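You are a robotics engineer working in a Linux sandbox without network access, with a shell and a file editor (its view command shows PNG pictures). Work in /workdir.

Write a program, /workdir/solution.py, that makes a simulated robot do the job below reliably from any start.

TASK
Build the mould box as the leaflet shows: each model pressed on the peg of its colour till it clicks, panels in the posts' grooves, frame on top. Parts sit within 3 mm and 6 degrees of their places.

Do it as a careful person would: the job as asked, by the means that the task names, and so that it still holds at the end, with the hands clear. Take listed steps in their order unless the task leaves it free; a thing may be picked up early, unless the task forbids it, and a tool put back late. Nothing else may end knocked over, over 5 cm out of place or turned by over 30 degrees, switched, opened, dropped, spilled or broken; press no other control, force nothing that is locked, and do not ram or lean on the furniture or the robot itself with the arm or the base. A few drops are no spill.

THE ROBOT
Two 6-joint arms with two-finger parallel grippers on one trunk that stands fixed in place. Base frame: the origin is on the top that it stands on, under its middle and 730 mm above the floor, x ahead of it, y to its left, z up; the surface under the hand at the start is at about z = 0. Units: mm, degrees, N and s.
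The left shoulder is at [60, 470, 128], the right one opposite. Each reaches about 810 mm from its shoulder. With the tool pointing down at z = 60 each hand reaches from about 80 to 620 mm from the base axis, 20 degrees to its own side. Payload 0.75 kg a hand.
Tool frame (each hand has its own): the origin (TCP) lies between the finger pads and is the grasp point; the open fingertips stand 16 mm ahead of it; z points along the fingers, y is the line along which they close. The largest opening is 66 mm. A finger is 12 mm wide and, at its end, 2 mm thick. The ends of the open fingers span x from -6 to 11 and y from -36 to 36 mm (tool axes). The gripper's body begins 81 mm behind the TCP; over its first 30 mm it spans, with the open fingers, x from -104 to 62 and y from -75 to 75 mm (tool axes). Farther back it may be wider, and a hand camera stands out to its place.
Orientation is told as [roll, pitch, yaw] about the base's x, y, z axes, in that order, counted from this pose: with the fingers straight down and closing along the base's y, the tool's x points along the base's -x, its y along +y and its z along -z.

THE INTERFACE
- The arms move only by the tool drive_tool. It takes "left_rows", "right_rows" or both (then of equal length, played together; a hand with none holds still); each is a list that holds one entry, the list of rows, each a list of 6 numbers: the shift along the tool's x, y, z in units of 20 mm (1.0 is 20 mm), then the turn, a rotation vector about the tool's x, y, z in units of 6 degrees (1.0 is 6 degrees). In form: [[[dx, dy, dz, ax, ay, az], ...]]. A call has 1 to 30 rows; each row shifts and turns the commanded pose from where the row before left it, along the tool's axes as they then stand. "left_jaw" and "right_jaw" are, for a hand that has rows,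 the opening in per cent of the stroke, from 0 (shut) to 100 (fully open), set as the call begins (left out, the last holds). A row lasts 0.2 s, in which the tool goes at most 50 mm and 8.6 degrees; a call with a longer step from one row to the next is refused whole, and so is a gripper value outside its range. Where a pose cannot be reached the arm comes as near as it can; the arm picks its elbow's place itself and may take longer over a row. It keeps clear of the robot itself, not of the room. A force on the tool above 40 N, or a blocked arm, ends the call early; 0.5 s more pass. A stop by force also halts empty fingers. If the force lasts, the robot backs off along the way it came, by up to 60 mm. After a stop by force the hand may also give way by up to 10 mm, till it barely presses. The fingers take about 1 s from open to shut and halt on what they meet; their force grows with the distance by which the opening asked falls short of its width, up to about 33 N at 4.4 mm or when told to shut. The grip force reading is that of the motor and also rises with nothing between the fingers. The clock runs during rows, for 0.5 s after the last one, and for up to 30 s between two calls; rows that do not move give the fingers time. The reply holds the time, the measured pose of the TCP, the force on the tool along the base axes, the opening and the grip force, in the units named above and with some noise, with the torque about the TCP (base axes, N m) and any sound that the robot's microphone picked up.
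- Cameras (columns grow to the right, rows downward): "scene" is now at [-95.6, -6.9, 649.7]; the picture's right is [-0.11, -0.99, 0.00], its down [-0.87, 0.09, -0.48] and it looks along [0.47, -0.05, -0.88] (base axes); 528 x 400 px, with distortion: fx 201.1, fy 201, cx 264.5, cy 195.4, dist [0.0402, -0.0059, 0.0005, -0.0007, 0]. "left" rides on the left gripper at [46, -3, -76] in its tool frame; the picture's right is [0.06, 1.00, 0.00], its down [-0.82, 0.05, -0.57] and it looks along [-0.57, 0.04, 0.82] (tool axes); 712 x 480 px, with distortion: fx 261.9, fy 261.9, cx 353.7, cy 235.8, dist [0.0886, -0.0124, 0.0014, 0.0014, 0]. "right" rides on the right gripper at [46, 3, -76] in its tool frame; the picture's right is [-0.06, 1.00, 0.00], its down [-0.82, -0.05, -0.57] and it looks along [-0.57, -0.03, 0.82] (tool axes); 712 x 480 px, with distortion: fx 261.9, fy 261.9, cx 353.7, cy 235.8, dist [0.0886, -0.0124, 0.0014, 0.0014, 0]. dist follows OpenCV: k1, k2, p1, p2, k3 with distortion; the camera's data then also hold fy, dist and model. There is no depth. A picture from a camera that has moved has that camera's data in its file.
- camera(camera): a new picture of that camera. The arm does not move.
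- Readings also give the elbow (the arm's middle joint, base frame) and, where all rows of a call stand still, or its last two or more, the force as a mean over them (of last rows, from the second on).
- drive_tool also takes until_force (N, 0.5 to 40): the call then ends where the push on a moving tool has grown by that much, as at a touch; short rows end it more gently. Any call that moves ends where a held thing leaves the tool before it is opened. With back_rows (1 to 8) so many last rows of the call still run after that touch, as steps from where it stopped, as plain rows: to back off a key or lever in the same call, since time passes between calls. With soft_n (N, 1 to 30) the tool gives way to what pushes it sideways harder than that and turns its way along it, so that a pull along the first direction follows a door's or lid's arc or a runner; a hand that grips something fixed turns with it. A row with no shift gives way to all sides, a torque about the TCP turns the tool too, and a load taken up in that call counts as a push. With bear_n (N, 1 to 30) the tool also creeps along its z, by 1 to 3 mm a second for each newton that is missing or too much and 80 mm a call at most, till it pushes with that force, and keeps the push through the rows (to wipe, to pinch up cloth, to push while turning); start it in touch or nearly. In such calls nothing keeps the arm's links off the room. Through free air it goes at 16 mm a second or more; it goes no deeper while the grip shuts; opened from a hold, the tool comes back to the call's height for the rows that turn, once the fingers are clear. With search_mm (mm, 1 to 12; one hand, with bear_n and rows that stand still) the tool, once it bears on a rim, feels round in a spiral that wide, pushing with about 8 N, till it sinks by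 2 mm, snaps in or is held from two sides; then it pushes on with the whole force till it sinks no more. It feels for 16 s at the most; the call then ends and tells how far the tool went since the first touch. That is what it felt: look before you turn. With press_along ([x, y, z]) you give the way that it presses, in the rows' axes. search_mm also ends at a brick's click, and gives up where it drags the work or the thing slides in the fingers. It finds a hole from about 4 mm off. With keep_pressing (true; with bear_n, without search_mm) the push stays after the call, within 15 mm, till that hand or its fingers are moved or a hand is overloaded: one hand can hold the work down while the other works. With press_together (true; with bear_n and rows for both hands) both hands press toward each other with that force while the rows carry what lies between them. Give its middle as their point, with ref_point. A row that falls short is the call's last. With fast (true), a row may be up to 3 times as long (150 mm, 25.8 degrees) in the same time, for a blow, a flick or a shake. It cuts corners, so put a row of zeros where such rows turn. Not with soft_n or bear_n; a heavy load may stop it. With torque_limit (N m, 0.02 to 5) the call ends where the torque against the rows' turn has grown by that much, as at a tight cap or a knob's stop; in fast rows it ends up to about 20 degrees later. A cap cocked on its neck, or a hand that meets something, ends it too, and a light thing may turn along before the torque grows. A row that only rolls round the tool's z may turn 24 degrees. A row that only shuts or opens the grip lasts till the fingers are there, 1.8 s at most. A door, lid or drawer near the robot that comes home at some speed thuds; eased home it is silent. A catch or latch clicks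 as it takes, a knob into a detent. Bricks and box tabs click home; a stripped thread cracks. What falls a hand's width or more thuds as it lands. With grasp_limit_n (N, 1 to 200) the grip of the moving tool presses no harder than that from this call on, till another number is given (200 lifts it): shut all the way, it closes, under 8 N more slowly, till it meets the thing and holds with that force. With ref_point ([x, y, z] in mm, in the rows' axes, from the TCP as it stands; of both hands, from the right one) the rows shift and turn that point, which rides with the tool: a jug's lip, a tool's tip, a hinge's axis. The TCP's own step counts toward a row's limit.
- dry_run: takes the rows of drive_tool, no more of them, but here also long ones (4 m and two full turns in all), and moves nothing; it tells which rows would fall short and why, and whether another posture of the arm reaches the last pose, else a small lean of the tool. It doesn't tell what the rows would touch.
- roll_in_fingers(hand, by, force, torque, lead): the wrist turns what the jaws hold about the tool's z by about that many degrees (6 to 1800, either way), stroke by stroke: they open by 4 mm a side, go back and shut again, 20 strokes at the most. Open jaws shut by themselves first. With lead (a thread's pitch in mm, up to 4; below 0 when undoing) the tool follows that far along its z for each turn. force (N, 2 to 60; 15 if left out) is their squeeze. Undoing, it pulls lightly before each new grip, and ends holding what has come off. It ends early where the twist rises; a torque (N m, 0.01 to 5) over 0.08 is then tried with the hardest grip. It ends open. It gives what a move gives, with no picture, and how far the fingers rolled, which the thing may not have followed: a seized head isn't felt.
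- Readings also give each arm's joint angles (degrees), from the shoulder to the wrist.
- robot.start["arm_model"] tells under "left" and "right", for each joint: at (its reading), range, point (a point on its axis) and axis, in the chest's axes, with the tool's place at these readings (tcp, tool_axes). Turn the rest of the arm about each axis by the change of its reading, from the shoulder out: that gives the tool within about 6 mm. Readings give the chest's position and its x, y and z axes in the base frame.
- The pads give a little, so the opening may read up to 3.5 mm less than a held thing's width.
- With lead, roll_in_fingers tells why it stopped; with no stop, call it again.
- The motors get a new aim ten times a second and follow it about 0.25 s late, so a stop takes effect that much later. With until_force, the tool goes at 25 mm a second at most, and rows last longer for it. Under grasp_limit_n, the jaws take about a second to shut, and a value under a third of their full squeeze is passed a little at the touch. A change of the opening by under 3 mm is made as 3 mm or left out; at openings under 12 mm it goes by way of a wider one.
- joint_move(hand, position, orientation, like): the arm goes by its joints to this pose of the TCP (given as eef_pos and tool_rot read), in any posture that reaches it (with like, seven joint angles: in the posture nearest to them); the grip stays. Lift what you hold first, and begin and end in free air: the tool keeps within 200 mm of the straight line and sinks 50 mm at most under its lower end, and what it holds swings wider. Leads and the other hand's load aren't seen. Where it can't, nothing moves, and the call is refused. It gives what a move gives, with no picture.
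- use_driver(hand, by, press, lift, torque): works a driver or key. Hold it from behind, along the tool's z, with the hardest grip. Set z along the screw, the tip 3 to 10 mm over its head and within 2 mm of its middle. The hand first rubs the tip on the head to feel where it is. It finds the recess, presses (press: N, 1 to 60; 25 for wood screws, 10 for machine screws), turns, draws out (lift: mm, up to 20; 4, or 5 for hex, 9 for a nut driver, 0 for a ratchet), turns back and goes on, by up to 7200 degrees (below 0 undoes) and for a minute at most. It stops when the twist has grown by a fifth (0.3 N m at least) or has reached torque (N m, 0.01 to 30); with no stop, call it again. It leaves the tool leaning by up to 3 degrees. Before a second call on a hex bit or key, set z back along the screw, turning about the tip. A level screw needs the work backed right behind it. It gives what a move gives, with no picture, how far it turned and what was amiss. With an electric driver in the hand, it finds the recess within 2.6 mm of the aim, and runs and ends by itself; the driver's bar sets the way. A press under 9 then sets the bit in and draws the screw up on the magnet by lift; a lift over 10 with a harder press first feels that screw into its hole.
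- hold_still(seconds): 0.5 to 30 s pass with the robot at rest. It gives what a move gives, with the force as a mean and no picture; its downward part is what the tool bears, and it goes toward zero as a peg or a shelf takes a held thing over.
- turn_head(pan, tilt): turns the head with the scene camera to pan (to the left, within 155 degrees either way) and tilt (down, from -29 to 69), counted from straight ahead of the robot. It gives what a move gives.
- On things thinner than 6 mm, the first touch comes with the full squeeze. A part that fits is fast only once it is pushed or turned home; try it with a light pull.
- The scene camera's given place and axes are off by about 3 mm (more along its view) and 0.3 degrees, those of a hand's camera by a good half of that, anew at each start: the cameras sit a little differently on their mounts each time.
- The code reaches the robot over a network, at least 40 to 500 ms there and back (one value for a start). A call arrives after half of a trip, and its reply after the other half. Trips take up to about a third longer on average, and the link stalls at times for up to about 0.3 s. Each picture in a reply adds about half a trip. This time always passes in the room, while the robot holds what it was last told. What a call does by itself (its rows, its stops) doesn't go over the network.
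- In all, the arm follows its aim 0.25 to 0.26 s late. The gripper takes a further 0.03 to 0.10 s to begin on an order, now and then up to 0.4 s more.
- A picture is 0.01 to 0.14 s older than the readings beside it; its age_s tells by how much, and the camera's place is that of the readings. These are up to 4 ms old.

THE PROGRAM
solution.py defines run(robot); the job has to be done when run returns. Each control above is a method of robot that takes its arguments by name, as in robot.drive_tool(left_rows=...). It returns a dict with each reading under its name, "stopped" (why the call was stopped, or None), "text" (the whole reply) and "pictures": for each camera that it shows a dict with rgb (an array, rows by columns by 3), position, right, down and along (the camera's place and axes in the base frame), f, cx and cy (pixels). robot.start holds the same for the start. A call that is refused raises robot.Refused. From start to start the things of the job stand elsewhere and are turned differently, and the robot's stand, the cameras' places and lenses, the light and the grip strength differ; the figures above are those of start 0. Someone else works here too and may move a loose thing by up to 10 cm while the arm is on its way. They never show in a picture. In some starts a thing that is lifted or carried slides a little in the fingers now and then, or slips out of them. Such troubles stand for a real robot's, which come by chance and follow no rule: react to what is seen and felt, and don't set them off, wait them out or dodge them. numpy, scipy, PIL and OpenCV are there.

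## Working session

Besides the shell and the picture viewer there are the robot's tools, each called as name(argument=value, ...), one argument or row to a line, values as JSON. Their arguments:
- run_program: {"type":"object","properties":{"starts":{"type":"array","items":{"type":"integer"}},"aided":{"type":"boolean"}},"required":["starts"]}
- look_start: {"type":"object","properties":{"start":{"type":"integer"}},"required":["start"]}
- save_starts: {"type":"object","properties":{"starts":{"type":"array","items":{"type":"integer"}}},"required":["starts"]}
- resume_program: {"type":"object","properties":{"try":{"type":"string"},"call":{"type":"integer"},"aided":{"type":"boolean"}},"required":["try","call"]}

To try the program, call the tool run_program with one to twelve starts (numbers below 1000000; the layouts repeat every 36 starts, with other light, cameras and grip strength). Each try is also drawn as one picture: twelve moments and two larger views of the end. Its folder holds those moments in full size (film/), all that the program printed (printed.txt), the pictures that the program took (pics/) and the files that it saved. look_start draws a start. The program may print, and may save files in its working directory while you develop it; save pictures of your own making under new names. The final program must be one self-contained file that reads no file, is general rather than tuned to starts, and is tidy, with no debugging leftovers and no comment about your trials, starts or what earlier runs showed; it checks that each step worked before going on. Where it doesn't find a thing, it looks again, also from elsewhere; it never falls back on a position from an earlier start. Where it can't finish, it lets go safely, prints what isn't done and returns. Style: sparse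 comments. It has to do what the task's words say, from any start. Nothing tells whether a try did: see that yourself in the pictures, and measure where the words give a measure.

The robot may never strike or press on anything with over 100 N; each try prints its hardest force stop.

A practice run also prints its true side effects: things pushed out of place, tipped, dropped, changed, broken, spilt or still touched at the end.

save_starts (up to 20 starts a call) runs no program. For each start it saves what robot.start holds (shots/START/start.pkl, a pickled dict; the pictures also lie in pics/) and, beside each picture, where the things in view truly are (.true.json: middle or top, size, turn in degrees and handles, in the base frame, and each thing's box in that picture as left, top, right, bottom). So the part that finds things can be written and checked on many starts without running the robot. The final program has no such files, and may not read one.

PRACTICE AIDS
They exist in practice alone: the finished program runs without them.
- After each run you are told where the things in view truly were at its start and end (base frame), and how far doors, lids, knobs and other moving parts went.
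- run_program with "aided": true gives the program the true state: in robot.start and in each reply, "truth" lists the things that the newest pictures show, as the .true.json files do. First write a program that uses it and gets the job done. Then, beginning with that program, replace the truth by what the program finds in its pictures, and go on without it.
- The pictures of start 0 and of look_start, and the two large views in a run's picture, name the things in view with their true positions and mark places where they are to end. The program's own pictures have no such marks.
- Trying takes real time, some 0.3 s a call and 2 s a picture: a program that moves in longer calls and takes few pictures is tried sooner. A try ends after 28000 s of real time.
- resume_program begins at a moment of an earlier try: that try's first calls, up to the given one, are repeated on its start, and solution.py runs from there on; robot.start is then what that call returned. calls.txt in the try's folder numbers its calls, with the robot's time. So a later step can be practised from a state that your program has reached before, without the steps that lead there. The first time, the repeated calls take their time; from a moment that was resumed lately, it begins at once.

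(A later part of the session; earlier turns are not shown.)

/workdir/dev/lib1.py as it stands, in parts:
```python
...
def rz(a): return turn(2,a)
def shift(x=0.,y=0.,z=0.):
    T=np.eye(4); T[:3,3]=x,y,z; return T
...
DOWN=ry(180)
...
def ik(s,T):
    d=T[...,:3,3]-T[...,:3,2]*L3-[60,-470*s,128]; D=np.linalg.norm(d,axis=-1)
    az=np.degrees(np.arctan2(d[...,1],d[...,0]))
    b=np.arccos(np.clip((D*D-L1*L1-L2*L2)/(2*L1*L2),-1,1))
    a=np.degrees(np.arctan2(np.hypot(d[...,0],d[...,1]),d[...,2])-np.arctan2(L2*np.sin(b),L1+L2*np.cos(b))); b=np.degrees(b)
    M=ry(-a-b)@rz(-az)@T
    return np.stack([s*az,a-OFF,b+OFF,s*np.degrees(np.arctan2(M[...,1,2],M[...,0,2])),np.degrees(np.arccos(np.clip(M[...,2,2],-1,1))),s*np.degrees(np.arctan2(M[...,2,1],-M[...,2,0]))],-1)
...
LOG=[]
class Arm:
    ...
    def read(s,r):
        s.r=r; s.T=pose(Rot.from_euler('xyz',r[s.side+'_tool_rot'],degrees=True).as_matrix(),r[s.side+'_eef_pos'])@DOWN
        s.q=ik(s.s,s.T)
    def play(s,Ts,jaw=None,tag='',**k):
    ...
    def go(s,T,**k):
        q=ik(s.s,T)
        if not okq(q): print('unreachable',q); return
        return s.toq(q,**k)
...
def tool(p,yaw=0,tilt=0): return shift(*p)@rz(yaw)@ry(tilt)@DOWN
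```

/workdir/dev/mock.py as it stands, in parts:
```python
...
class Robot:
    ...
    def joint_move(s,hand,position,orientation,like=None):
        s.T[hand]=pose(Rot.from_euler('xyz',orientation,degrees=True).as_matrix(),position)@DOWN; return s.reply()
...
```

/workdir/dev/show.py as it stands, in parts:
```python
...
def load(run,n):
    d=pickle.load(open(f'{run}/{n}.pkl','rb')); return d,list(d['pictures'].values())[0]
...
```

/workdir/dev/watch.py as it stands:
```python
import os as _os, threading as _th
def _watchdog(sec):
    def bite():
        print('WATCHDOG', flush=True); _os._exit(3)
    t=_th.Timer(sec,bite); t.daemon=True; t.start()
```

View /workdir/view/a.png

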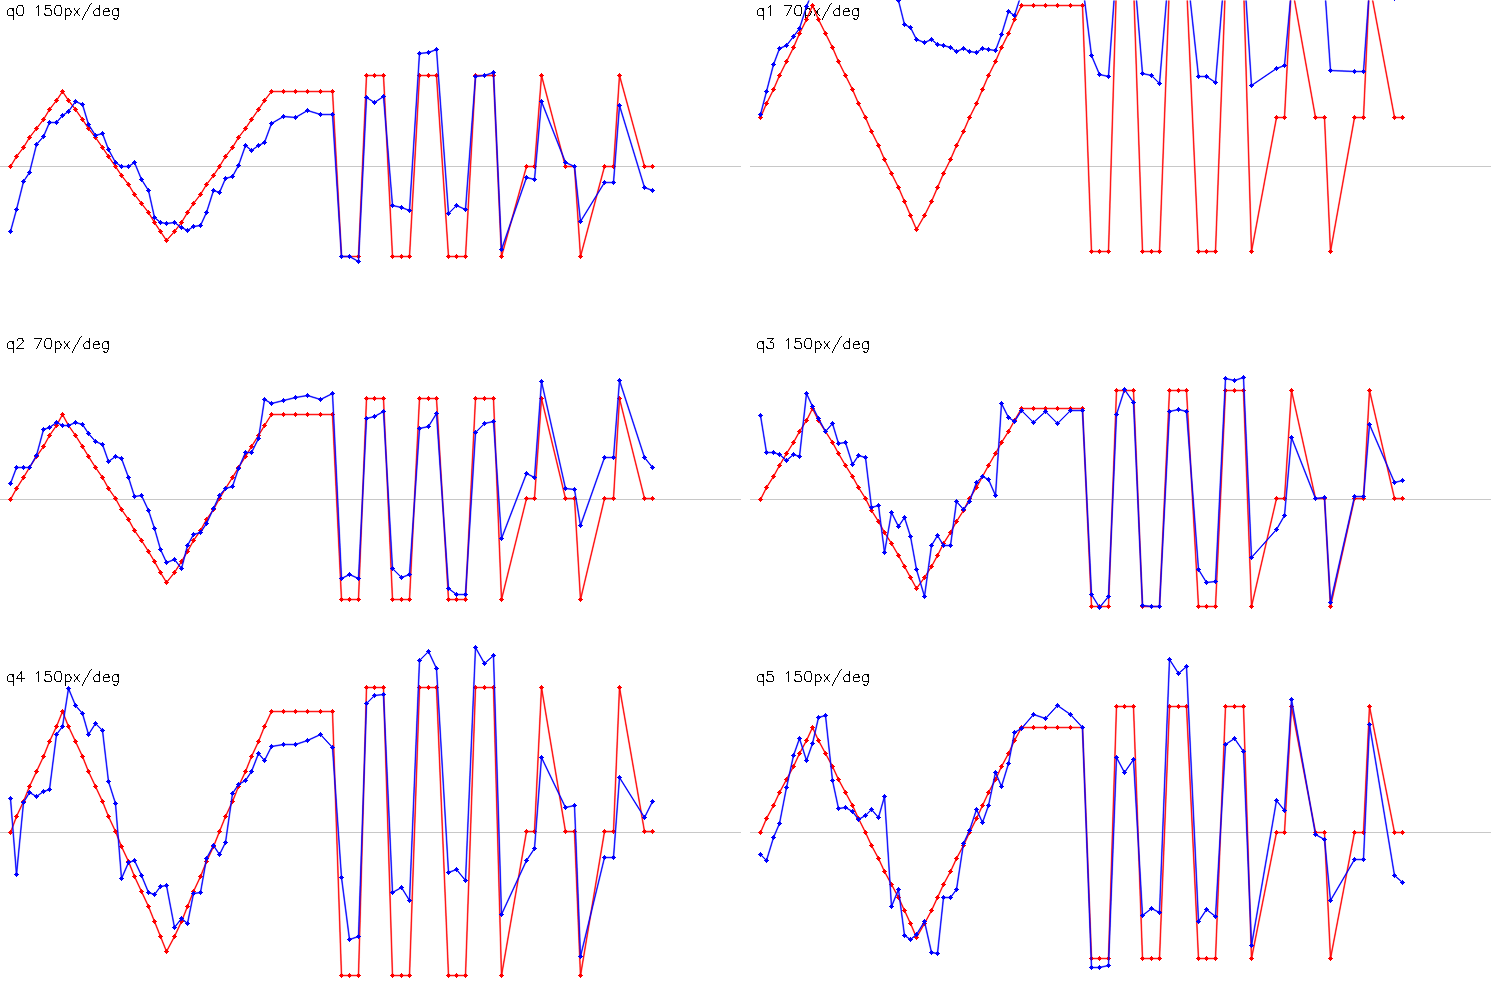

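```bash
cd /workdir; cat dev/lib1.py dev/watch.py > solution.py; cat >> solution.py <<'E'
def run(robot):
    _watchdog(500)
    L,A=Arm(robot,'left'),Arm(robot,'right')
    th=robot.start['truth']; B=[t for t in th if t['name']=='mould base'][0]
    st={295:0,326:3,310:16}[int(B['centre'][0])]
    def sync(T):
        r=robot.joint_move(hand=A.side,position=[float(x) for x in T[:3,3]],orientation=[float(x) for x in Rot.from_matrix((T@DOWN)[:3,:3]).as_euler('xyz',degrees=True)])
        A.read(r); A.C=T
    L.go(tool((250,330,200),-30))
    sync(A.T)
    A.go(tool((300,-60,140),20,-15),hold=10)
    try:
      if st==0:
        for i in range(12): A.play([A.C],tag='zero')
        for i in range(15): A.play([shift(z=-.01)@A.C],tag='z.01')
        for i in range(15): A.play([shift(z=-.1)@A.C],tag='z.1')
        for i in range(15): A.play([shift(z=-.5)@A.C],tag='z.5')
        for i in range(15): A.play([shift(z=-2)@A.C],tag='z2')
      if st==3:
        for i in range(15): A.play([shift(z=-.4*k)@A.C for k in range(1,6)],tag='5x.4')
        for i in range(15): A.play([shift(z=-2)@A.C]*4,tag='2+3hold')
        for i in range(12): A.play([shift(x=.3)@A.C],tag='x.3')
      if st==16:
        for i in range(12): A.play([shift(z=-2)@A.C],tag='until',until_force=30)
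        for i in range(12): A.play([shift(z=-2)@A.C],tag='soft',soft_n=25)
        for i in range(12): A.play([shift(x=.3)@A.C],tag='x.3')
        for i in range(12): A.play([A.C@rz(.1)],tag='rz.1')
        for i in range(12): A.play([A.C],tag='jaw',jaw=100-5*i)
    finally: pickle.dump(LOG,open('log.pkl','wb'))
E
for s in 0 3 16; do timeout -s INT 30 python3 dev/mock.py $s; done
```

```text
start 0 calls 74 pics 0 t 19
start 3 calls 44 pics 0 t 34
start 16 calls 62 pics 0 t 16
```

run_program(
  starts=[0,3,16],
  aided=true,
)

```text
start 0: the program ran to its end; ended at 69 s after 75 calls; force stops 0; side effects: none; picture: runs/010_start0/film.png
truly, at the start (base frame, mm): mould base middle [295.0, -51.0, 12.0], turned -107.0 degrees; corner post middle [412.0, 218.0, 36.0], turned -131.0 degrees; corner post middle [104.0, 114.0, 36.0], turned 111.0 degrees; corner post middle [209.0, 325.0, 36.0], turned -107.0 degrees; corner post middle [428.0, 334.0, 36.0], turned -104.0 degrees; short side panel middle [246.0, 246.0, 34.0], turned -115.0 degrees; short side panel middle [278.0, 231.0, 34.0], turned -115.0 degrees; long side panel middle [311.0, 216.0, 34.0], turned -115.0 degrees; long side panel middle [344.0, 201.0, 34.0], turned -115.0 degrees; tie frame middle [349.0, -316.0, 6.0], turned -82.0 degrees; model buoy middle [184.0, -221.0, 13.0], turned 39.0 degrees; model cask middle [149.0, 61.0, 11.0], turned 116.0 degrees; model capstan middle [175.0, -289.0, 12.0], turned -34.0 degrees; mould box leaflet middle [555.0, 44.0, 133.0], turned -92.0 degrees; slotted block middle [295.0, 223.0, 11.0], turned -115.0 degrees; silicone tub middle [600.0, -320.0, 65.0], turned -90.0 degrees
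truly, at the end (base frame, mm): mould base middle [295.0, -51.0, 12.0], turned -107.0 degrees; corner post middle [412.0, 218.0, 36.0], turned -131.0 degrees; corner post middle [104.0, 114.0, 36.0], turned 111.0 degrees; corner post middle [209.0, 325.0, 36.0], turned -107.0 degrees; corner post middle [428.0, 334.0, 36.0], turned -104.0 degrees; short side panel middle [246.0, 246.0, 34.0], turned -115.0 degrees; short side panel middle [278.0, 231.0, 34.0], turned -115.0 degrees; long side panel middle [311.0, 216.0, 34.0], turned -115.0 degrees; long side panel middle [344.0, 201.0, 34.0], turned -115.0 degrees; tie frame middle [349.0, -316.0, 6.0], turned -82.0 degrees; model buoy middle [184.0, -221.0, 13.0], turned 39.0 degrees; model cask middle [149.0, 61.0, 11.0], turned 116.0 degrees; model capstan middle [175.0, -289.0, 12.0], turned -34.0 degrees; slotted block middle [295.0, 223.0, 11.0], turned -115.0 degrees; mould box leaflet middle [555.0, 44.0, 133.0], turned -92.0 degrees; wheelhouse roof middle [195.0, 525.0, 9.0], turned -100.0 degrees

start 3: the program ran to its end; ended at 62 s after 45 calls; force stops 0; side effects: none; picture: runs/010_start3/film.png
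truly, at the start (base frame, mm): mould base middle [326.0, -18.0, 12.0], turned -15.0 degrees; corner post middle [223.0, 230.0, 36.0], turned 135.0 degrees; corner post middle [165.0, -78.0, 36.0], turned 128.0 degrees; corner post middle [150.0, 213.0, 36.0], turned 68.0 degrees; corner post middle [263.0, 293.0, 36.0], turned -28.0 degrees; short side panel middle [302.0, 186.0, 34.0], turned -73.0 degrees; short side panel middle [336.0, 197.0, 34.0], turned -73.0 degrees; long side panel middle [371.0, 208.0, 34.0], turned -73.0 degrees; long side panel middle [405.0, 219.0, 34.0], turned -73.0 degrees; tie frame middle [408.0, -265.0, 6.0], turned -105.0 degrees; model buoy middle [126.0, -183.0, 13.0], turned 117.0 degrees; model cask middle [156.0, -376.0, 11.0], turned 123.0 degrees; model capstan middle [284.0, -275.0, 12.0], turned 91.0 degrees; slotted block middle [354.0, 202.0, 11.0], turned -73.0 degrees; mould box leaflet middle [617.0, 1.0, 133.0], turned -89.0 degrees; silicone tub middle [650.0, -370.0, 65.0], turned -90.0 degrees
truly, at the end (base frame, mm): mould base middle [326.0, -18.0, 12.0], turned -15.0 degrees; corner post middle [223.0, 230.0, 36.0], turned 135.0 degrees; corner post middle [165.0, -78.0, 36.0], turned 128.0 degrees; corner post middle [150.0, 213.0, 36.0], turned 68.0 degrees; corner post middle [263.0, 293.0, 36.0], turned -28.0 degrees; short side panel middle [302.0, 186.0, 34.0], turned -73.0 degrees; short side panel middle [336.0, 197.0, 34.0], turned -73.0 degrees; long side panel middle [371.0, 208.0, 34.0], turned -73.0 degrees; long side panel middle [405.0, 219.0, 34.0], turned -73.0 degrees; tie frame middle [408.0, -265.0, 6.0], turned -105.0 degrees; model buoy middle [126.0, -183.0, 13.0], turned 117.0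 degrees; model cask middle [156.0, -376.0, 11.0], turned 123.0 degrees; model capstan middle [284.0, -275.0, 12.0], turned 91.0 degrees; wheelhouse roof middle [245.0, 475.0, 9.0], turned -100.0 degrees; slotted block middle [354.0, 202.0, 11.0], turned -73.0 degrees; lamp mast middle [335.0, 490.0, 27.0], turned -90.0 degrees

start 16: the program ran to its end; ended at 66 s after 63 calls; force stops 0; side effects: none; picture: runs/010_start16/film.png
truly, at the start (base frame, mm): mould base middle [310.0, -16.0, 12.0], turned -80.0 degrees; corner post middle [435.0, -57.0, 36.0], turned -92.0 degrees; corner post middle [254.0, 159.0, 36.0], turned 30.0 degrees; corner post middle [40.0, 189.0, 36.0], turned 26.0 degrees; corner post middle [288.0, 298.0, 36.0], turned -144.0 degrees; short side panel middle [312.0, 198.0, 34.0], turned -105.0 degrees; short side panel middle [346.0, 189.0, 34.0], turned -105.0 degrees; long side panel middle [381.0, 180.0, 34.0], turned -105.0 degrees; long side panel middle [416.0, 170.0, 34.0], turned -105.0 degrees; tie frame middle [342.0, -294.0, 6.0], turned -96.0 degrees; model buoy middle [222.0, -401.0, 13.0], turned -73.0 degrees; model cask middle [180.0, -195.0, 11.0], turned -69.0 degrees; model capstan middle [233.0, -179.0, 12.0], turned -136.0 degrees; slotted block middle [364.0, 184.0, 11.0], turned -105.0 degrees; mould box leaflet middle [598.0, -88.0, 133.0], turned -87.0 degrees; silicone tub middle [650.0, -370.0, 65.0], turned -90.0 degrees
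truly, at the end (base frame, mm): mould base middle [267.0, 29.0, 12.0], turned -83.0 degrees; corner post middle [435.0, -57.0, 36.0], turned -92.0 degrees; corner post middle [254.0, 159.0, 36.0], turned 30.0 degrees; corner post middle [40.0, 189.0, 36.0], turned 26.0 degrees; corner post middle [288.0, 298.0, 36.0], turned -144.0 degrees; short side panel middle [312.0, 198.0, 34.0], turned -105.0 degrees; short side panel middle [346.0, 189.0, 34.0], turned -105.0 degrees; long side panel middle [381.0, 180.0, 34.0], turned -105.0 degrees; long side panel middle [416.0, 170.0, 34.0], turned -105.0 degrees; tie frame middle [342.0, -294.0, 6.0], turned -96.0 degrees; model buoy middle [222.0, -401.0, 13.0], turned -73.0 degrees; model cask middle [180.0, -195.0, 11.0], turned -69.0 degrees; model capstan middle [233.0, -179.0, 12.0], turned -136.0 degrees; wheelhouse roof middle [245.0, 475.0, 9.0], turned -100.0 degrees; lamp mast middle [335.0, 490.0, 27.0], turned -90.0 degrees; slotted block middle [364.0, 184.0, 11.0], turned -105.0 degrees
```

```bash
cd /workdir; cat > dev/noise.py <<'E'
from lib1 import *
import glob,itertools
np.set_printoptions(precision=1,linewidth=200)
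for st in (0,3,16):
    LG=pickle.load(open(sorted(glob.glob(f'runs/*_start{st}/log.pkl'))[-1],'rb'))[2:]
    for tag,g in itertools.groupby(LG,lambda e:e['tag']):
        g=list(g); P=np.array([e['T'][:3,3]-e['C'][:3,3] for e in g]); Q=np.array([ik(1,e['T'])-ik(1,e['C']) for e in g])
        print(st,tag,'step sd pos',np.diff(P,axis=0).std(0).round(2).tolist(),'q',np.diff(Q,axis=0).std(0).round(2).tolist())
        print('   x',P[:,0],'\n   y',P[:,1])
E
python3 dev/noise.py
```

```text
0 zero step sd pos [0.08, 0.06, 0.08] q [0.02, 0.03, 0.04, 0.04, 0.04, 0.04]
   x [0.5 0.4 0.5 0.4 0.4 0.4 0.4 0.4 0.3 0.1 0.1 0. ] 
   y [-2.1 -2.2 -2.1 -2.2 -2.2 -2.2 -2.2 -2.2 -2.3 -2.4 -2.4 -2.4]
0 z.01 step sd pos [0.11, 0.06, 0.05] q [0.02, 0.02, 0.03, 0.03, 0.04, 0.04]
   x [ 0.   0.2  0.2  0.2  0.1  0.1  0.1 -0.2 -0.2 -0.2 -0.2 -0.2 -0.2 -0.2  0. ] 
   y [-2.4 -2.3 -2.3 -2.3 -2.4 -2.4 -2.4 -2.4 -2.4 -2.4 -2.4 -2.4 -2.4 -2.4 -2.6]
0 z.1 step sd pos [0.03, 0.07, 0.05] q [0.01, 0.01, 0.02, 0.0, 0.01, 0.03]
   x [-0.1 -0.1 -0.1 -0.1 -0.1 -0.2 -0.2 -0.2 -0.3 -0.3 -0.3 -0.3 -0.3 -0.3 -0.3] 
   y [-2.6 -2.6 -2.5 -2.3 -2.3 -2.3 -2.2 -2.2 -2.1 -2.1 -2.2 -2.2 -2.2 -2.1 -2. ]
0 z.5 step sd pos [0.09, 0.22, 0.27] q [0.01, 0.03, 0.07, 0.01, 0.09, 0.06]
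   x [-0.4 -0.4 -0.3 -0.4 -0.5 -0.5 -0.3 -0.3 -0.4 -0.4 -0.4 -0.3 -0.2 -0.2 -0.1] 
   y [-2.  -2.  -1.8 -1.8 -1.4 -1.4 -0.9 -0.9 -0.7 -0.8 -0.9 -0.8 -0.3 -0.4 -0.6]
0 z2 step sd pos [0.25, 0.41, 0.58] q [0.03, 0.1, 0.13, 0.03, 0.11, 0.08]
   x [-0.2 -0.3 -0.1  0.1  0.  -0.2 -0.3 -0.5  0.1  0.1 -0.4 -0.1 -0.2 -0.2 -0.2] 
   y [-0.6 -0.6 -0.2 -0.3  0.3 -0.7 -0.7 -0.3 -0.1  0.1 -0.3  0.1 -0.4 -0.6 -0.6]
3 5x.4 step sd pos [0.36, 0.41, 0.61] q [0.03, 0.09, 0.15, 0.04, 0.12, 0.07]
   x [-1.4 -1.1 -0.8 -0.2 -0.7 -0.5 -0.9 -0.6 -0.5 -1.2 -0.8 -0.5 -0.7 -0.6 -0.6] 
   y [-1.6 -1.4 -0.5  0.2 -0.4 -0.3 -0.4 -0.2 -0.1 -0.8 -0.7 -0.2  0.   0.   0.2]
3 2+3hold step sd pos [0.19, 0.26, 0.65] q [0.03, 0.1, 0.07, 0.04, 0.08, 0.06]
   x [-0.3 -0.7 -0.7 -0.5 -0.5 -0.3 -0.3 -0.6 -0.5 -0.5 -0.7 -0.4 -0.4 -0.5 -0.4] 
   y [-0.1 -0.4 -0.3  0.2  0.2  0.   0.1  0.1 -0.3  0.1 -0.2  0.  -0.1 -0.4 -0.4]
3 x.3 step sd pos [0.26, 0.19, 0.32] q [0.04, 0.05, 0.05, 0.05, 0.05, 0.08]
   x [-0.7 -1.1 -1.8 -2.  -2.3 -2.1 -2.2 -2.4 -2.3 -2.3 -2.5 -2.3] 
   y [-0.6 -0.7 -0.7 -0.8 -0.9 -1.3 -1.4 -1.4 -1.1 -1.3 -1.3 -1.7]
16 until step sd pos [0.25, 0.37, 0.37] q [0.04, 0.08, 0.13, 0.05, 0.12, 0.09]
   x [ 0.7  0.6  0.3  0.4  0.1  0.   0.4 -0.1 -0.1 -0.1  0.1 -0.2] 
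   y [ 0.4  0.1  0.   0.   0.3 -0.2  0.3 -0.5 -0.1  0.  -0.2 -0.2]
16 soft step sd pos [0.32, 0.5, 0.55] q [0.02, 0.1, 0.18, 0.05, 0.12, 0.09]
   x [-0.4 -0.1 -0.7 -0.3 -0.4 -0.2  0.  -0.3 -0.3 -0.3  0.  -0.5] 
   y [-0.3  0.  -0.7  0.  -0.3  0.1  0.2 -0.4 -0.1 -0.4  0.3 -0.3]
16 x.3 step sd pos [0.31, 0.16, 0.27] q [0.04, 0.05, 0.05, 0.03, 0.06, 0.05]
   x [-0.8 -1.1 -1.4 -1.8 -2.1 -2.4 -1.9 -2.2 -2.4 -2.  -2.2 -1.9] 
   y [-0.5 -0.6 -0.7 -0.8 -0.9 -1.  -1.3 -1.3 -1.3 -1.8 -1.7 -2. ]
16 rz.1 step sd pos [0.34, 0.13, 0.12] q [0.02, 0.02, 0.04, 0.11, 0.07, 0.22]
   x [-1.8 -1.6 -1.5 -1.4 -0.3 -0.3 -0.3 -0.4 -0.5 -0.8 -0.8 -0.7] 
   y [-1.9 -1.8 -1.7 -1.6 -1.2 -1.2 -1.3 -1.3 -1.3 -1.2 -1.3 -1.3]
16 jaw step sd pos [0.38, 0.4, 0.13] q [0.02, 0.02, 0.04, 0.2, 0.1, 0.15]
   x [-0.7 -1.  -0.9 -0.4 -1.  -0.6 -0.4 -0.8 -0.5 -0.2 -0.7 -0.4] 
   y [-1.4 -1.3 -2.4 -2.2 -1.9 -1.9 -2.  -1.4 -1.5 -1.6 -1.5 -1.6]
```

```bash
cd /workdir; ls; ls dev src runs
```

```text
dev
pics
runs
shots
solution.py
src
start0
view
dev:
calfit.py
calset.pkl
calset.py
fric.py
fric2.py
fric3.py
gbase.py
lib0.py
lib1.py
m1.py
mock.py
noise.py
ramp.py
show.py
t.py
tab.py
top.py
v0.py
watch.py

runs:
002_start1
004_start0
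005_start0
006_start0
006_start16
006_start3
007_start0
007_start16
007_start3
008_start0
008_start16
008_start3
009_start0
010_start0
010_start16
010_start3

src:
```

```bash
cd /workdir; cat dev/lib1.py; cat dev/v0.py; cat dev/mock.py; cat dev/watch.py; cat dev/show.py
```

```text
import numpy as np, cv2, pickle
from scipy.spatial.transform import Rotation as Rot
np.set_printoptions(precision=2,suppress=True,linewidth=160)
def turn(axis,a):
    a=np.radians(np.asarray(a,float)); c,s=np.cos(a),np.sin(a)
    i,j=(axis+1)%3,(axis+2)%3
    T=np.zeros(a.shape+(4,4)); T[...,axis,axis]=T[...,3,3]=1
    T[...,i,i]=T[...,j,j]=c; T[...,j,i]=s; T[...,i,j]=-s
    return T
def rx(a): return turn(0,a)
def ry(a): return turn(1,a)
def rz(a): return turn(2,a)
def shift(x=0.,y=0.,z=0.):
    T=np.eye(4); T[:3,3]=x,y,z; return T
def pose(R,p):
    T=np.eye(4); T[:3,:3]=R; T[:3,3]=p; return T
def inv(T): return np.linalg.inv(T)
def apply(T,P): return np.asarray(P)@np.swapaxes(T[...,:3,:3],-1,-2)+(T[...,None,:3,3] if T.ndim>2 else T[:3,3])
def twist(d): return pose(Rot.from_rotvec(np.array(d[3:],float),degrees=True).as_matrix(),d[:3])
def untwist(T): return np.r_[T[:3,3],Rot.from_matrix(T[:3,:3]).as_rotvec(degrees=True)]
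DOWN=ry(180)
L1,L2,L3,OFF=305.85,300.,199.7,11.23
LIM=np.array([[-175,175],[-104,70],[12,178],[-175,175],[12,126],[-175,175]])
def links(s,q):
    q=np.asarray(q,float)
    A=shift(60,-470*s,128)@rz(s*q[...,0]); B=A@ry(q[...,1]); C=B@shift(59.55,0,300)@ry(q[...,2])
    D=C@shift(z=L2)@rz(s*q[...,3]); E=D@ry(q[...,4]); F=E@shift(z=L3)@rz(s*q[...,5])
    return A,B,C,D,E,F
def fk(s,q): return links(s,q)[-1]
def ik(s,T):
    d=T[...,:3,3]-T[...,:3,2]*L3-[60,-470*s,128]; D=np.linalg.norm(d,axis=-1)
    az=np.degrees(np.arctan2(d[...,1],d[...,0]))
    b=np.arccos(np.clip((D*D-L1*L1-L2*L2)/(2*L1*L2),-1,1))
    a=np.degrees(np.arctan2(np.hypot(d[...,0],d[...,1]),d[...,2])-np.arctan2(L2*np.sin(b),L1+L2*np.cos(b))); b=np.degrees(b)
    M=ry(-a-b)@rz(-az)@T
    return np.stack([s*az,a-OFF,b+OFF,s*np.degrees(np.arctan2(M[...,1,2],M[...,0,2])),np.degrees(np.arccos(np.clip(M[...,2,2],-1,1))),s*np.degrees(np.arctan2(M[...,2,1],-M[...,2,0]))],-1)
def jac(s,q):
    Ls=links(s,q); p=Ls[-1][:3,3]; J=np.zeros((6,6))
    for i,(T,k) in enumerate(zip(Ls,(2,1,1,2,1,2))):
        a=T[:3,k]*(s if k==2 else 1); J[:3,i]=np.cross(a,p-T[:3,3]); J[3:,i]=a
    return J
def okq(q,m=4): return ((q>LIM[:,0]+m)&(q<LIM[:,1]-m)).all(-1)
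LOG=[]
class Arm:
    def __init__(s,robot,side):
        s.robot,s.side,s.s=robot,side,(1 if side=='right' else -1)
        s.read(robot.start); s.C=s.T.copy()
    def read(s,r):
        s.r=r; s.T=pose(Rot.from_euler('xyz',r[s.side+'_tool_rot'],degrees=True).as_matrix(),r[s.side+'_eef_pos'])@DOWN
        s.q=ik(s.s,s.T)
    def play(s,Ts,jaw=None,tag='',**k):
        for i in range(0,len(Ts),30):
            rows=[]
            for T in Ts[i:i+30]:
                rows.append([float(x) for x in untwist(inv(s.C)@T)/[20,20,20,6,6,6]]); s.C=T
            a={s.side+'_rows':[rows]}
            if jaw is not None: a[s.side+'_jaw']=jaw
            r=s.robot.drive_tool(**a,**k); s.read(r)
            if r['stopped']: print(s.side,r['stopped']); s.C=s.T.copy()
            LOG.append(dict(side=s.side,tag=tag,C=s.C,T=s.T,r={k:v for k,v in r.items() if k!='pictures'}))
            if r['stopped']: break
        return r
    def toq(s,q,jaw=None,hold=0,**k):
        q0=ik(s.s,s.C)
        P=fk(s.s,q0+np.linspace(0,1,21)[:,None]*(q-q0))
        d=max(np.abs(np.linalg.norm(untwist(inv(a)@b).reshape(2,3),axis=1)/[40,8]).max() for a,b in zip(P,P[1:]))
        n=int(d*20)+1
        return s.play(list(fk(s.s,q0+np.linspace(0,1,n+1)[1:,None]*(q-q0)))+[fk(s.s,q)]*hold,jaw,**k)
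    def go(s,T,**k):
        q=ik(s.s,T)
        if not okq(q): print('unreachable',q); return
        return s.toq(q,**k)
    def snap(s,name,cam=None):
        r=s.robot.camera(camera=cam or s.side)
        pickle.dump({**s.r,'C':s.C,'side':s.side,'pictures':r['pictures']},open(name+'.pkl','wb'))
        return r
def tool(p,yaw=0,tilt=0): return shift(*p)@rz(yaw)@ry(tilt)@DOWN
import sys; sys.path.insert(0,'/workdir/dev')
from lib0 import *
from show import load
from scipy.optimize import least_squares
np.set_printoptions(precision=2,suppress=True,linewidth=160)
def pose(R=np.eye(3),p=(0,0,0)):
    T=np.eye(4); T[:3,:3]=R; T[:3,3]=p; return T
def inv(T): return pose(T[:3,:3].T,-T[:3,:3].T@T[:3,3])
def apply(T,P): return np.asarray(P)@T[:3,:3].T+T[:3,3]
def twist(d): return pose(Rot.from_rotvec(d[3:],degrees=True).as_matrix(),d[:3])
def untwist(T): return np.r_[T[:3,3],Rot.from_matrix(T[:3,:3]).as_rotvec(degrees=True)]
class View:
    def __init__(s,pic):
        s.rgb=pic['rgb']; s.img=cv2.GaussianBlur(s.rgb.astype(np.float32),(0,0),0.7)
        s.f=np.array([pic['f'],pic['fy']]); s.c=np.array([pic['cx'],pic['cy']]); s.dist=np.array(pic['dist'],float)
        s.K=np.array([[s.f[0],0,s.c[0]],[0,s.f[1],s.c[1]],[0,0,1]])
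        s.T=pose(Rot.from_matrix(np.c_[pic['right'],pic['down'],pic['along']]).as_matrix(),pic['position'])
    def project(s,P):
        z=np.maximum(P[...,2],1.); x=P[...,0]/z; y=P[...,1]/z
        r=np.minimum(x*x+y*y,4); k1,k2,p1,p2,k3=s.dist; k=1+r*(k1+r*(k2+r*k3))
        return np.stack([x*k+2*p1*x*y+p2*(r+2*x*x),y*k+p1*(r+2*y*y)+2*p2*x*y],-1)*s.f+s.c
    def rays(s,uv):
        n=cv2.undistortPointsIter(np.array(uv,float).reshape(-1,1,2),s.K,s.dist,None,None,(3,30,1e-6))[:,0]
        return np.c_[n,np.ones(len(n))]
    def at(s,uv):
        sh=uv.shape[:-1]; m=uv.reshape(sh[0],-1,2).astype(np.float32)
        return cv2.remap(s.img,m,None,cv2.INTER_LINEAR,borderMode=cv2.BORDER_REPLICATE).reshape(*sh,3)
    def find(s,uv,n,r):
        t=np.arange(-r-1,r+1.01,.5); tg=n[:,::-1]*[1,-1]
        pr=sum(s.at(uv[:,None]+n[:,None]*t[:,None]+k*tg[:,None]) for k in (-1,0,1))/3
        g=np.linalg.norm(pr[:,2:]-pr[:,:-2],axis=2); t=t[1:-1]
        pk=(g[:,1:-1]>=g[:,:-2])&(g[:,1:-1]>g[:,2:])
        i=np.argmax(g[:,1:-1]*pk*np.exp(-.5*(t[1:-1]/r)**2),1)+1; a=np.arange(len(g))
        l,m,h=g[a,i-1],g[a,i],g[a,i+1]
        return t[i]+.25*(h-l)/np.maximum(2*m-l-h,1e-6), m*pk[a,i-1]
def draw(v,P,z=2,col=(0,255,0),im=None,crop=None):
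    if im is None: im=cv2.resize((255*(v.rgb[...,::-1]/255.)**.7).astype(np.uint8),None,fx=z,fy=z,interpolation=cv2.INTER_CUBIC)
    for u in (v.project(P)+.5)*z-.5:
        if abs(u).max()<1e4: cv2.circle(im,tuple((u*16).astype(int)),12,col,-1,cv2.LINE_AA,4)
    return im
def seg(a,b,n):
    a,b=np.array(a,float),np.array(b,float); t=(np.arange(n)+1)/(n+1)
    return np.c_[a+(b-a)*t[:,None],np.tile((b-a)/np.linalg.norm(b-a),(n,1))]
def rect(cx,cy,hx,hy,z,n):
    c=[(cx-hx,cy-hy,z),(cx+hx,cy-hy,z),(cx+hx,cy+hy,z),(cx-hx,cy+hy,z)]
    return np.vstack([seg(c[i],c[(i+1)%4],n) for i in range(4)])
def circ(cx,cy,r,z,n):
    a=np.arange(n)*2*np.pi/n
    return np.c_[cx+r*np.cos(a),cy+r*np.sin(a),z+0*a,-np.sin(a),np.cos(a),0*a]
def match(v,T,E,r,ok=None,thr=4):
    uv=v.project(apply(T,E[:,:3])); t=v.project(apply(T,E[:,:3]+.1*E[:,3:]))-uv
    n=t[:,::-1]*[1,-1]/np.linalg.norm(t,axis=1)[:,None]
    d,m=v.find(uv,n,r)
    good=(m>thr)&(uv>4).all(1)&(uv<np.array(v.rgb.shape[1::-1])-5).all(1)
    if ok is not None: good&=ok(uv)
    return uv+n*d[:,None],n,good
def bundle(vs,Ts,model,g,radii,oks,freeg=True,thr=4):
    g=np.array(g,float)
    for r in radii:
        Es=[model(g,T) for T in Ts]
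        M=[match(v,T,E,r,ok,thr) for v,T,E,ok in zip(vs,Ts,Es,oks)]
        def res(x):
            gg=g+x[6*len(vs):]*freeg
            return np.concatenate([(((v.project(apply(T@twist(x[6*i:6*i+6]),model(gg,T)[:,:3]))-q)*n).sum(1))[k] for i,(v,T,(q,n,k)) in enumerate(zip(vs,Ts,M))]+[x*.02])
        s=least_squares(res,np.zeros(6*len(vs)+len(g)),loss='cauchy',f_scale=max(.3,r/6),max_nfev=15)
        Ts=[T@twist(s.x[6*i:6*i+6]) for i,T in enumerate(Ts)]; g=g+s.x[6*len(vs):]*freeg
    print('n',len(s.fun),'med',np.median(abs(s.fun)).round(3),'g',g)
    return Ts,g
def notdark(v,lim=45):
    m=cv2.dilate((v.img.max(2)<lim).astype(np.uint8),np.ones((9,9)))
    return lambda uv: m[np.clip(uv[:,1].astype(int),0,479),np.clip(uv[:,0].astype(int),0,711)]==0
def blob(v,col):
    h=cv2.cvtColor(v.img/255,cv2.COLOR_RGB2HSV); H,S=h[...,0],h[...,1]
    m={'r':((H<9)|(H>340))&(S>.45),'y':(H>38)&(H<62)&(S>.45),'p':(H>255)&(H<300)&(S>.25)}[col]&(h[...,2]>.12)
    return cv2.connectedComponentsWithStats(m.astype(np.uint8))
import sys,pickle,json,runpy,numpy as np,os
sys.path.insert(0,'/workdir/dev')
from lib1 import *
class Robot:
    class Refused(Exception): pass
    def __init__(s,st):
        s.start=pickle.load(open(f'/workdir/shots/{st}/start.pkl','rb'))
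        s.start['truth']=json.load(open(f'/workdir/shots/{st}/pics/000_scene.true.json'))['things']
        s.T={h:pose(Rot.from_euler('xyz',s.start[h+'_tool_rot'],degrees=True).as_matrix(),s.start[h+'_eef_pos'])@DOWN for h in('left','right')}
        s.n=s.p=0; s.t=0
    def reply(s):
        r=dict(s.start); r['pictures']={}; r['time']=s.t
        for h,T in s.T.items():
            r[h+'_eef_pos']=list(T[:3,3]); r[h+'_tool_rot']=list(Rot.from_matrix((T@DOWN)[:3,:3]).as_euler('xyz',degrees=True)); r[h+'_mean force']=[0,0,0]
        return r
    def drive_tool(s,**k):
        s.n+=1
        for h in s.T:
            for row in k.get(h+'_rows',[[]])[0]:
                d=np.array(row)*[20,20,20,6,6,6]
                assert np.linalg.norm(d[:3])<=50 and np.linalg.norm(d[3:])<=8.6,d
                s.T[h]=s.T[h]@twist(d); s.t+=.2
        return s.reply()
    def joint_move(s,hand,position,orientation,like=None):
        s.T[hand]=pose(Rot.from_euler('xyz',orientation,degrees=True).as_matrix(),position)@DOWN; return s.reply()
    def hold_still(s,seconds): s.n+=1; return s.reply()
    def turn_head(s,pan,tilt): s.n+=1; return s.reply()
    def camera(s,camera): s.p+=1; return {'pictures':{camera:s.start['pictures'][camera]},'truth':s.start['truth']}
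if __name__=='__main__':
    os.makedirs('/tmp/mock',exist_ok=True); os.chdir('/tmp/mock')
    for st in sys.argv[1:]:
        r=Robot(int(st))
        try: runpy.run_path('/workdir/solution.py')['run'](r)
        finally: print('start',st,'calls',r.n,'pics',r.p,'t',round(r.t))
import os as _os, threading as _th
def _watchdog(sec):
    def bite():
        print('WATCHDOG', flush=True); _os._exit(3)
    t=_th.Timer(sec,bite); t.daemon=True; t.start()
import sys,pickle,cv2,numpy as np
def load(run,n):
    d=pickle.load(open(f'{run}/{n}.pkl','rb')); return d,list(d['pictures'].values())[0]
if __name__=='__main__':
    run=sys.argv[1]; z=float(sys.argv[2]); crop=[int(x) for x in sys.argv[3].split(',')]; nc=int(sys.argv[4])
    ims=[]
    for n in sys.argv[5:]:
        im=load(run,n)[1]['rgb'][crop[1]:crop[3],crop[0]:crop[2],::-1]
        im=(255*(im/255.)**0.7).astype(np.uint8)
        im=cv2.resize(im,None,fx=z,fy=z,interpolation=cv2.INTER_CUBIC); cv2.putText(im,n,(5,15),0,.5,(0,255,255)); ims.append(im)
    while len(ims)%nc: ims.append(ims[0]*0)
    cv2.imwrite('view/a.png',np.vstack([np.hstack(ims[i:i+nc]) for i in range(0,len(ims),nc)]))
```

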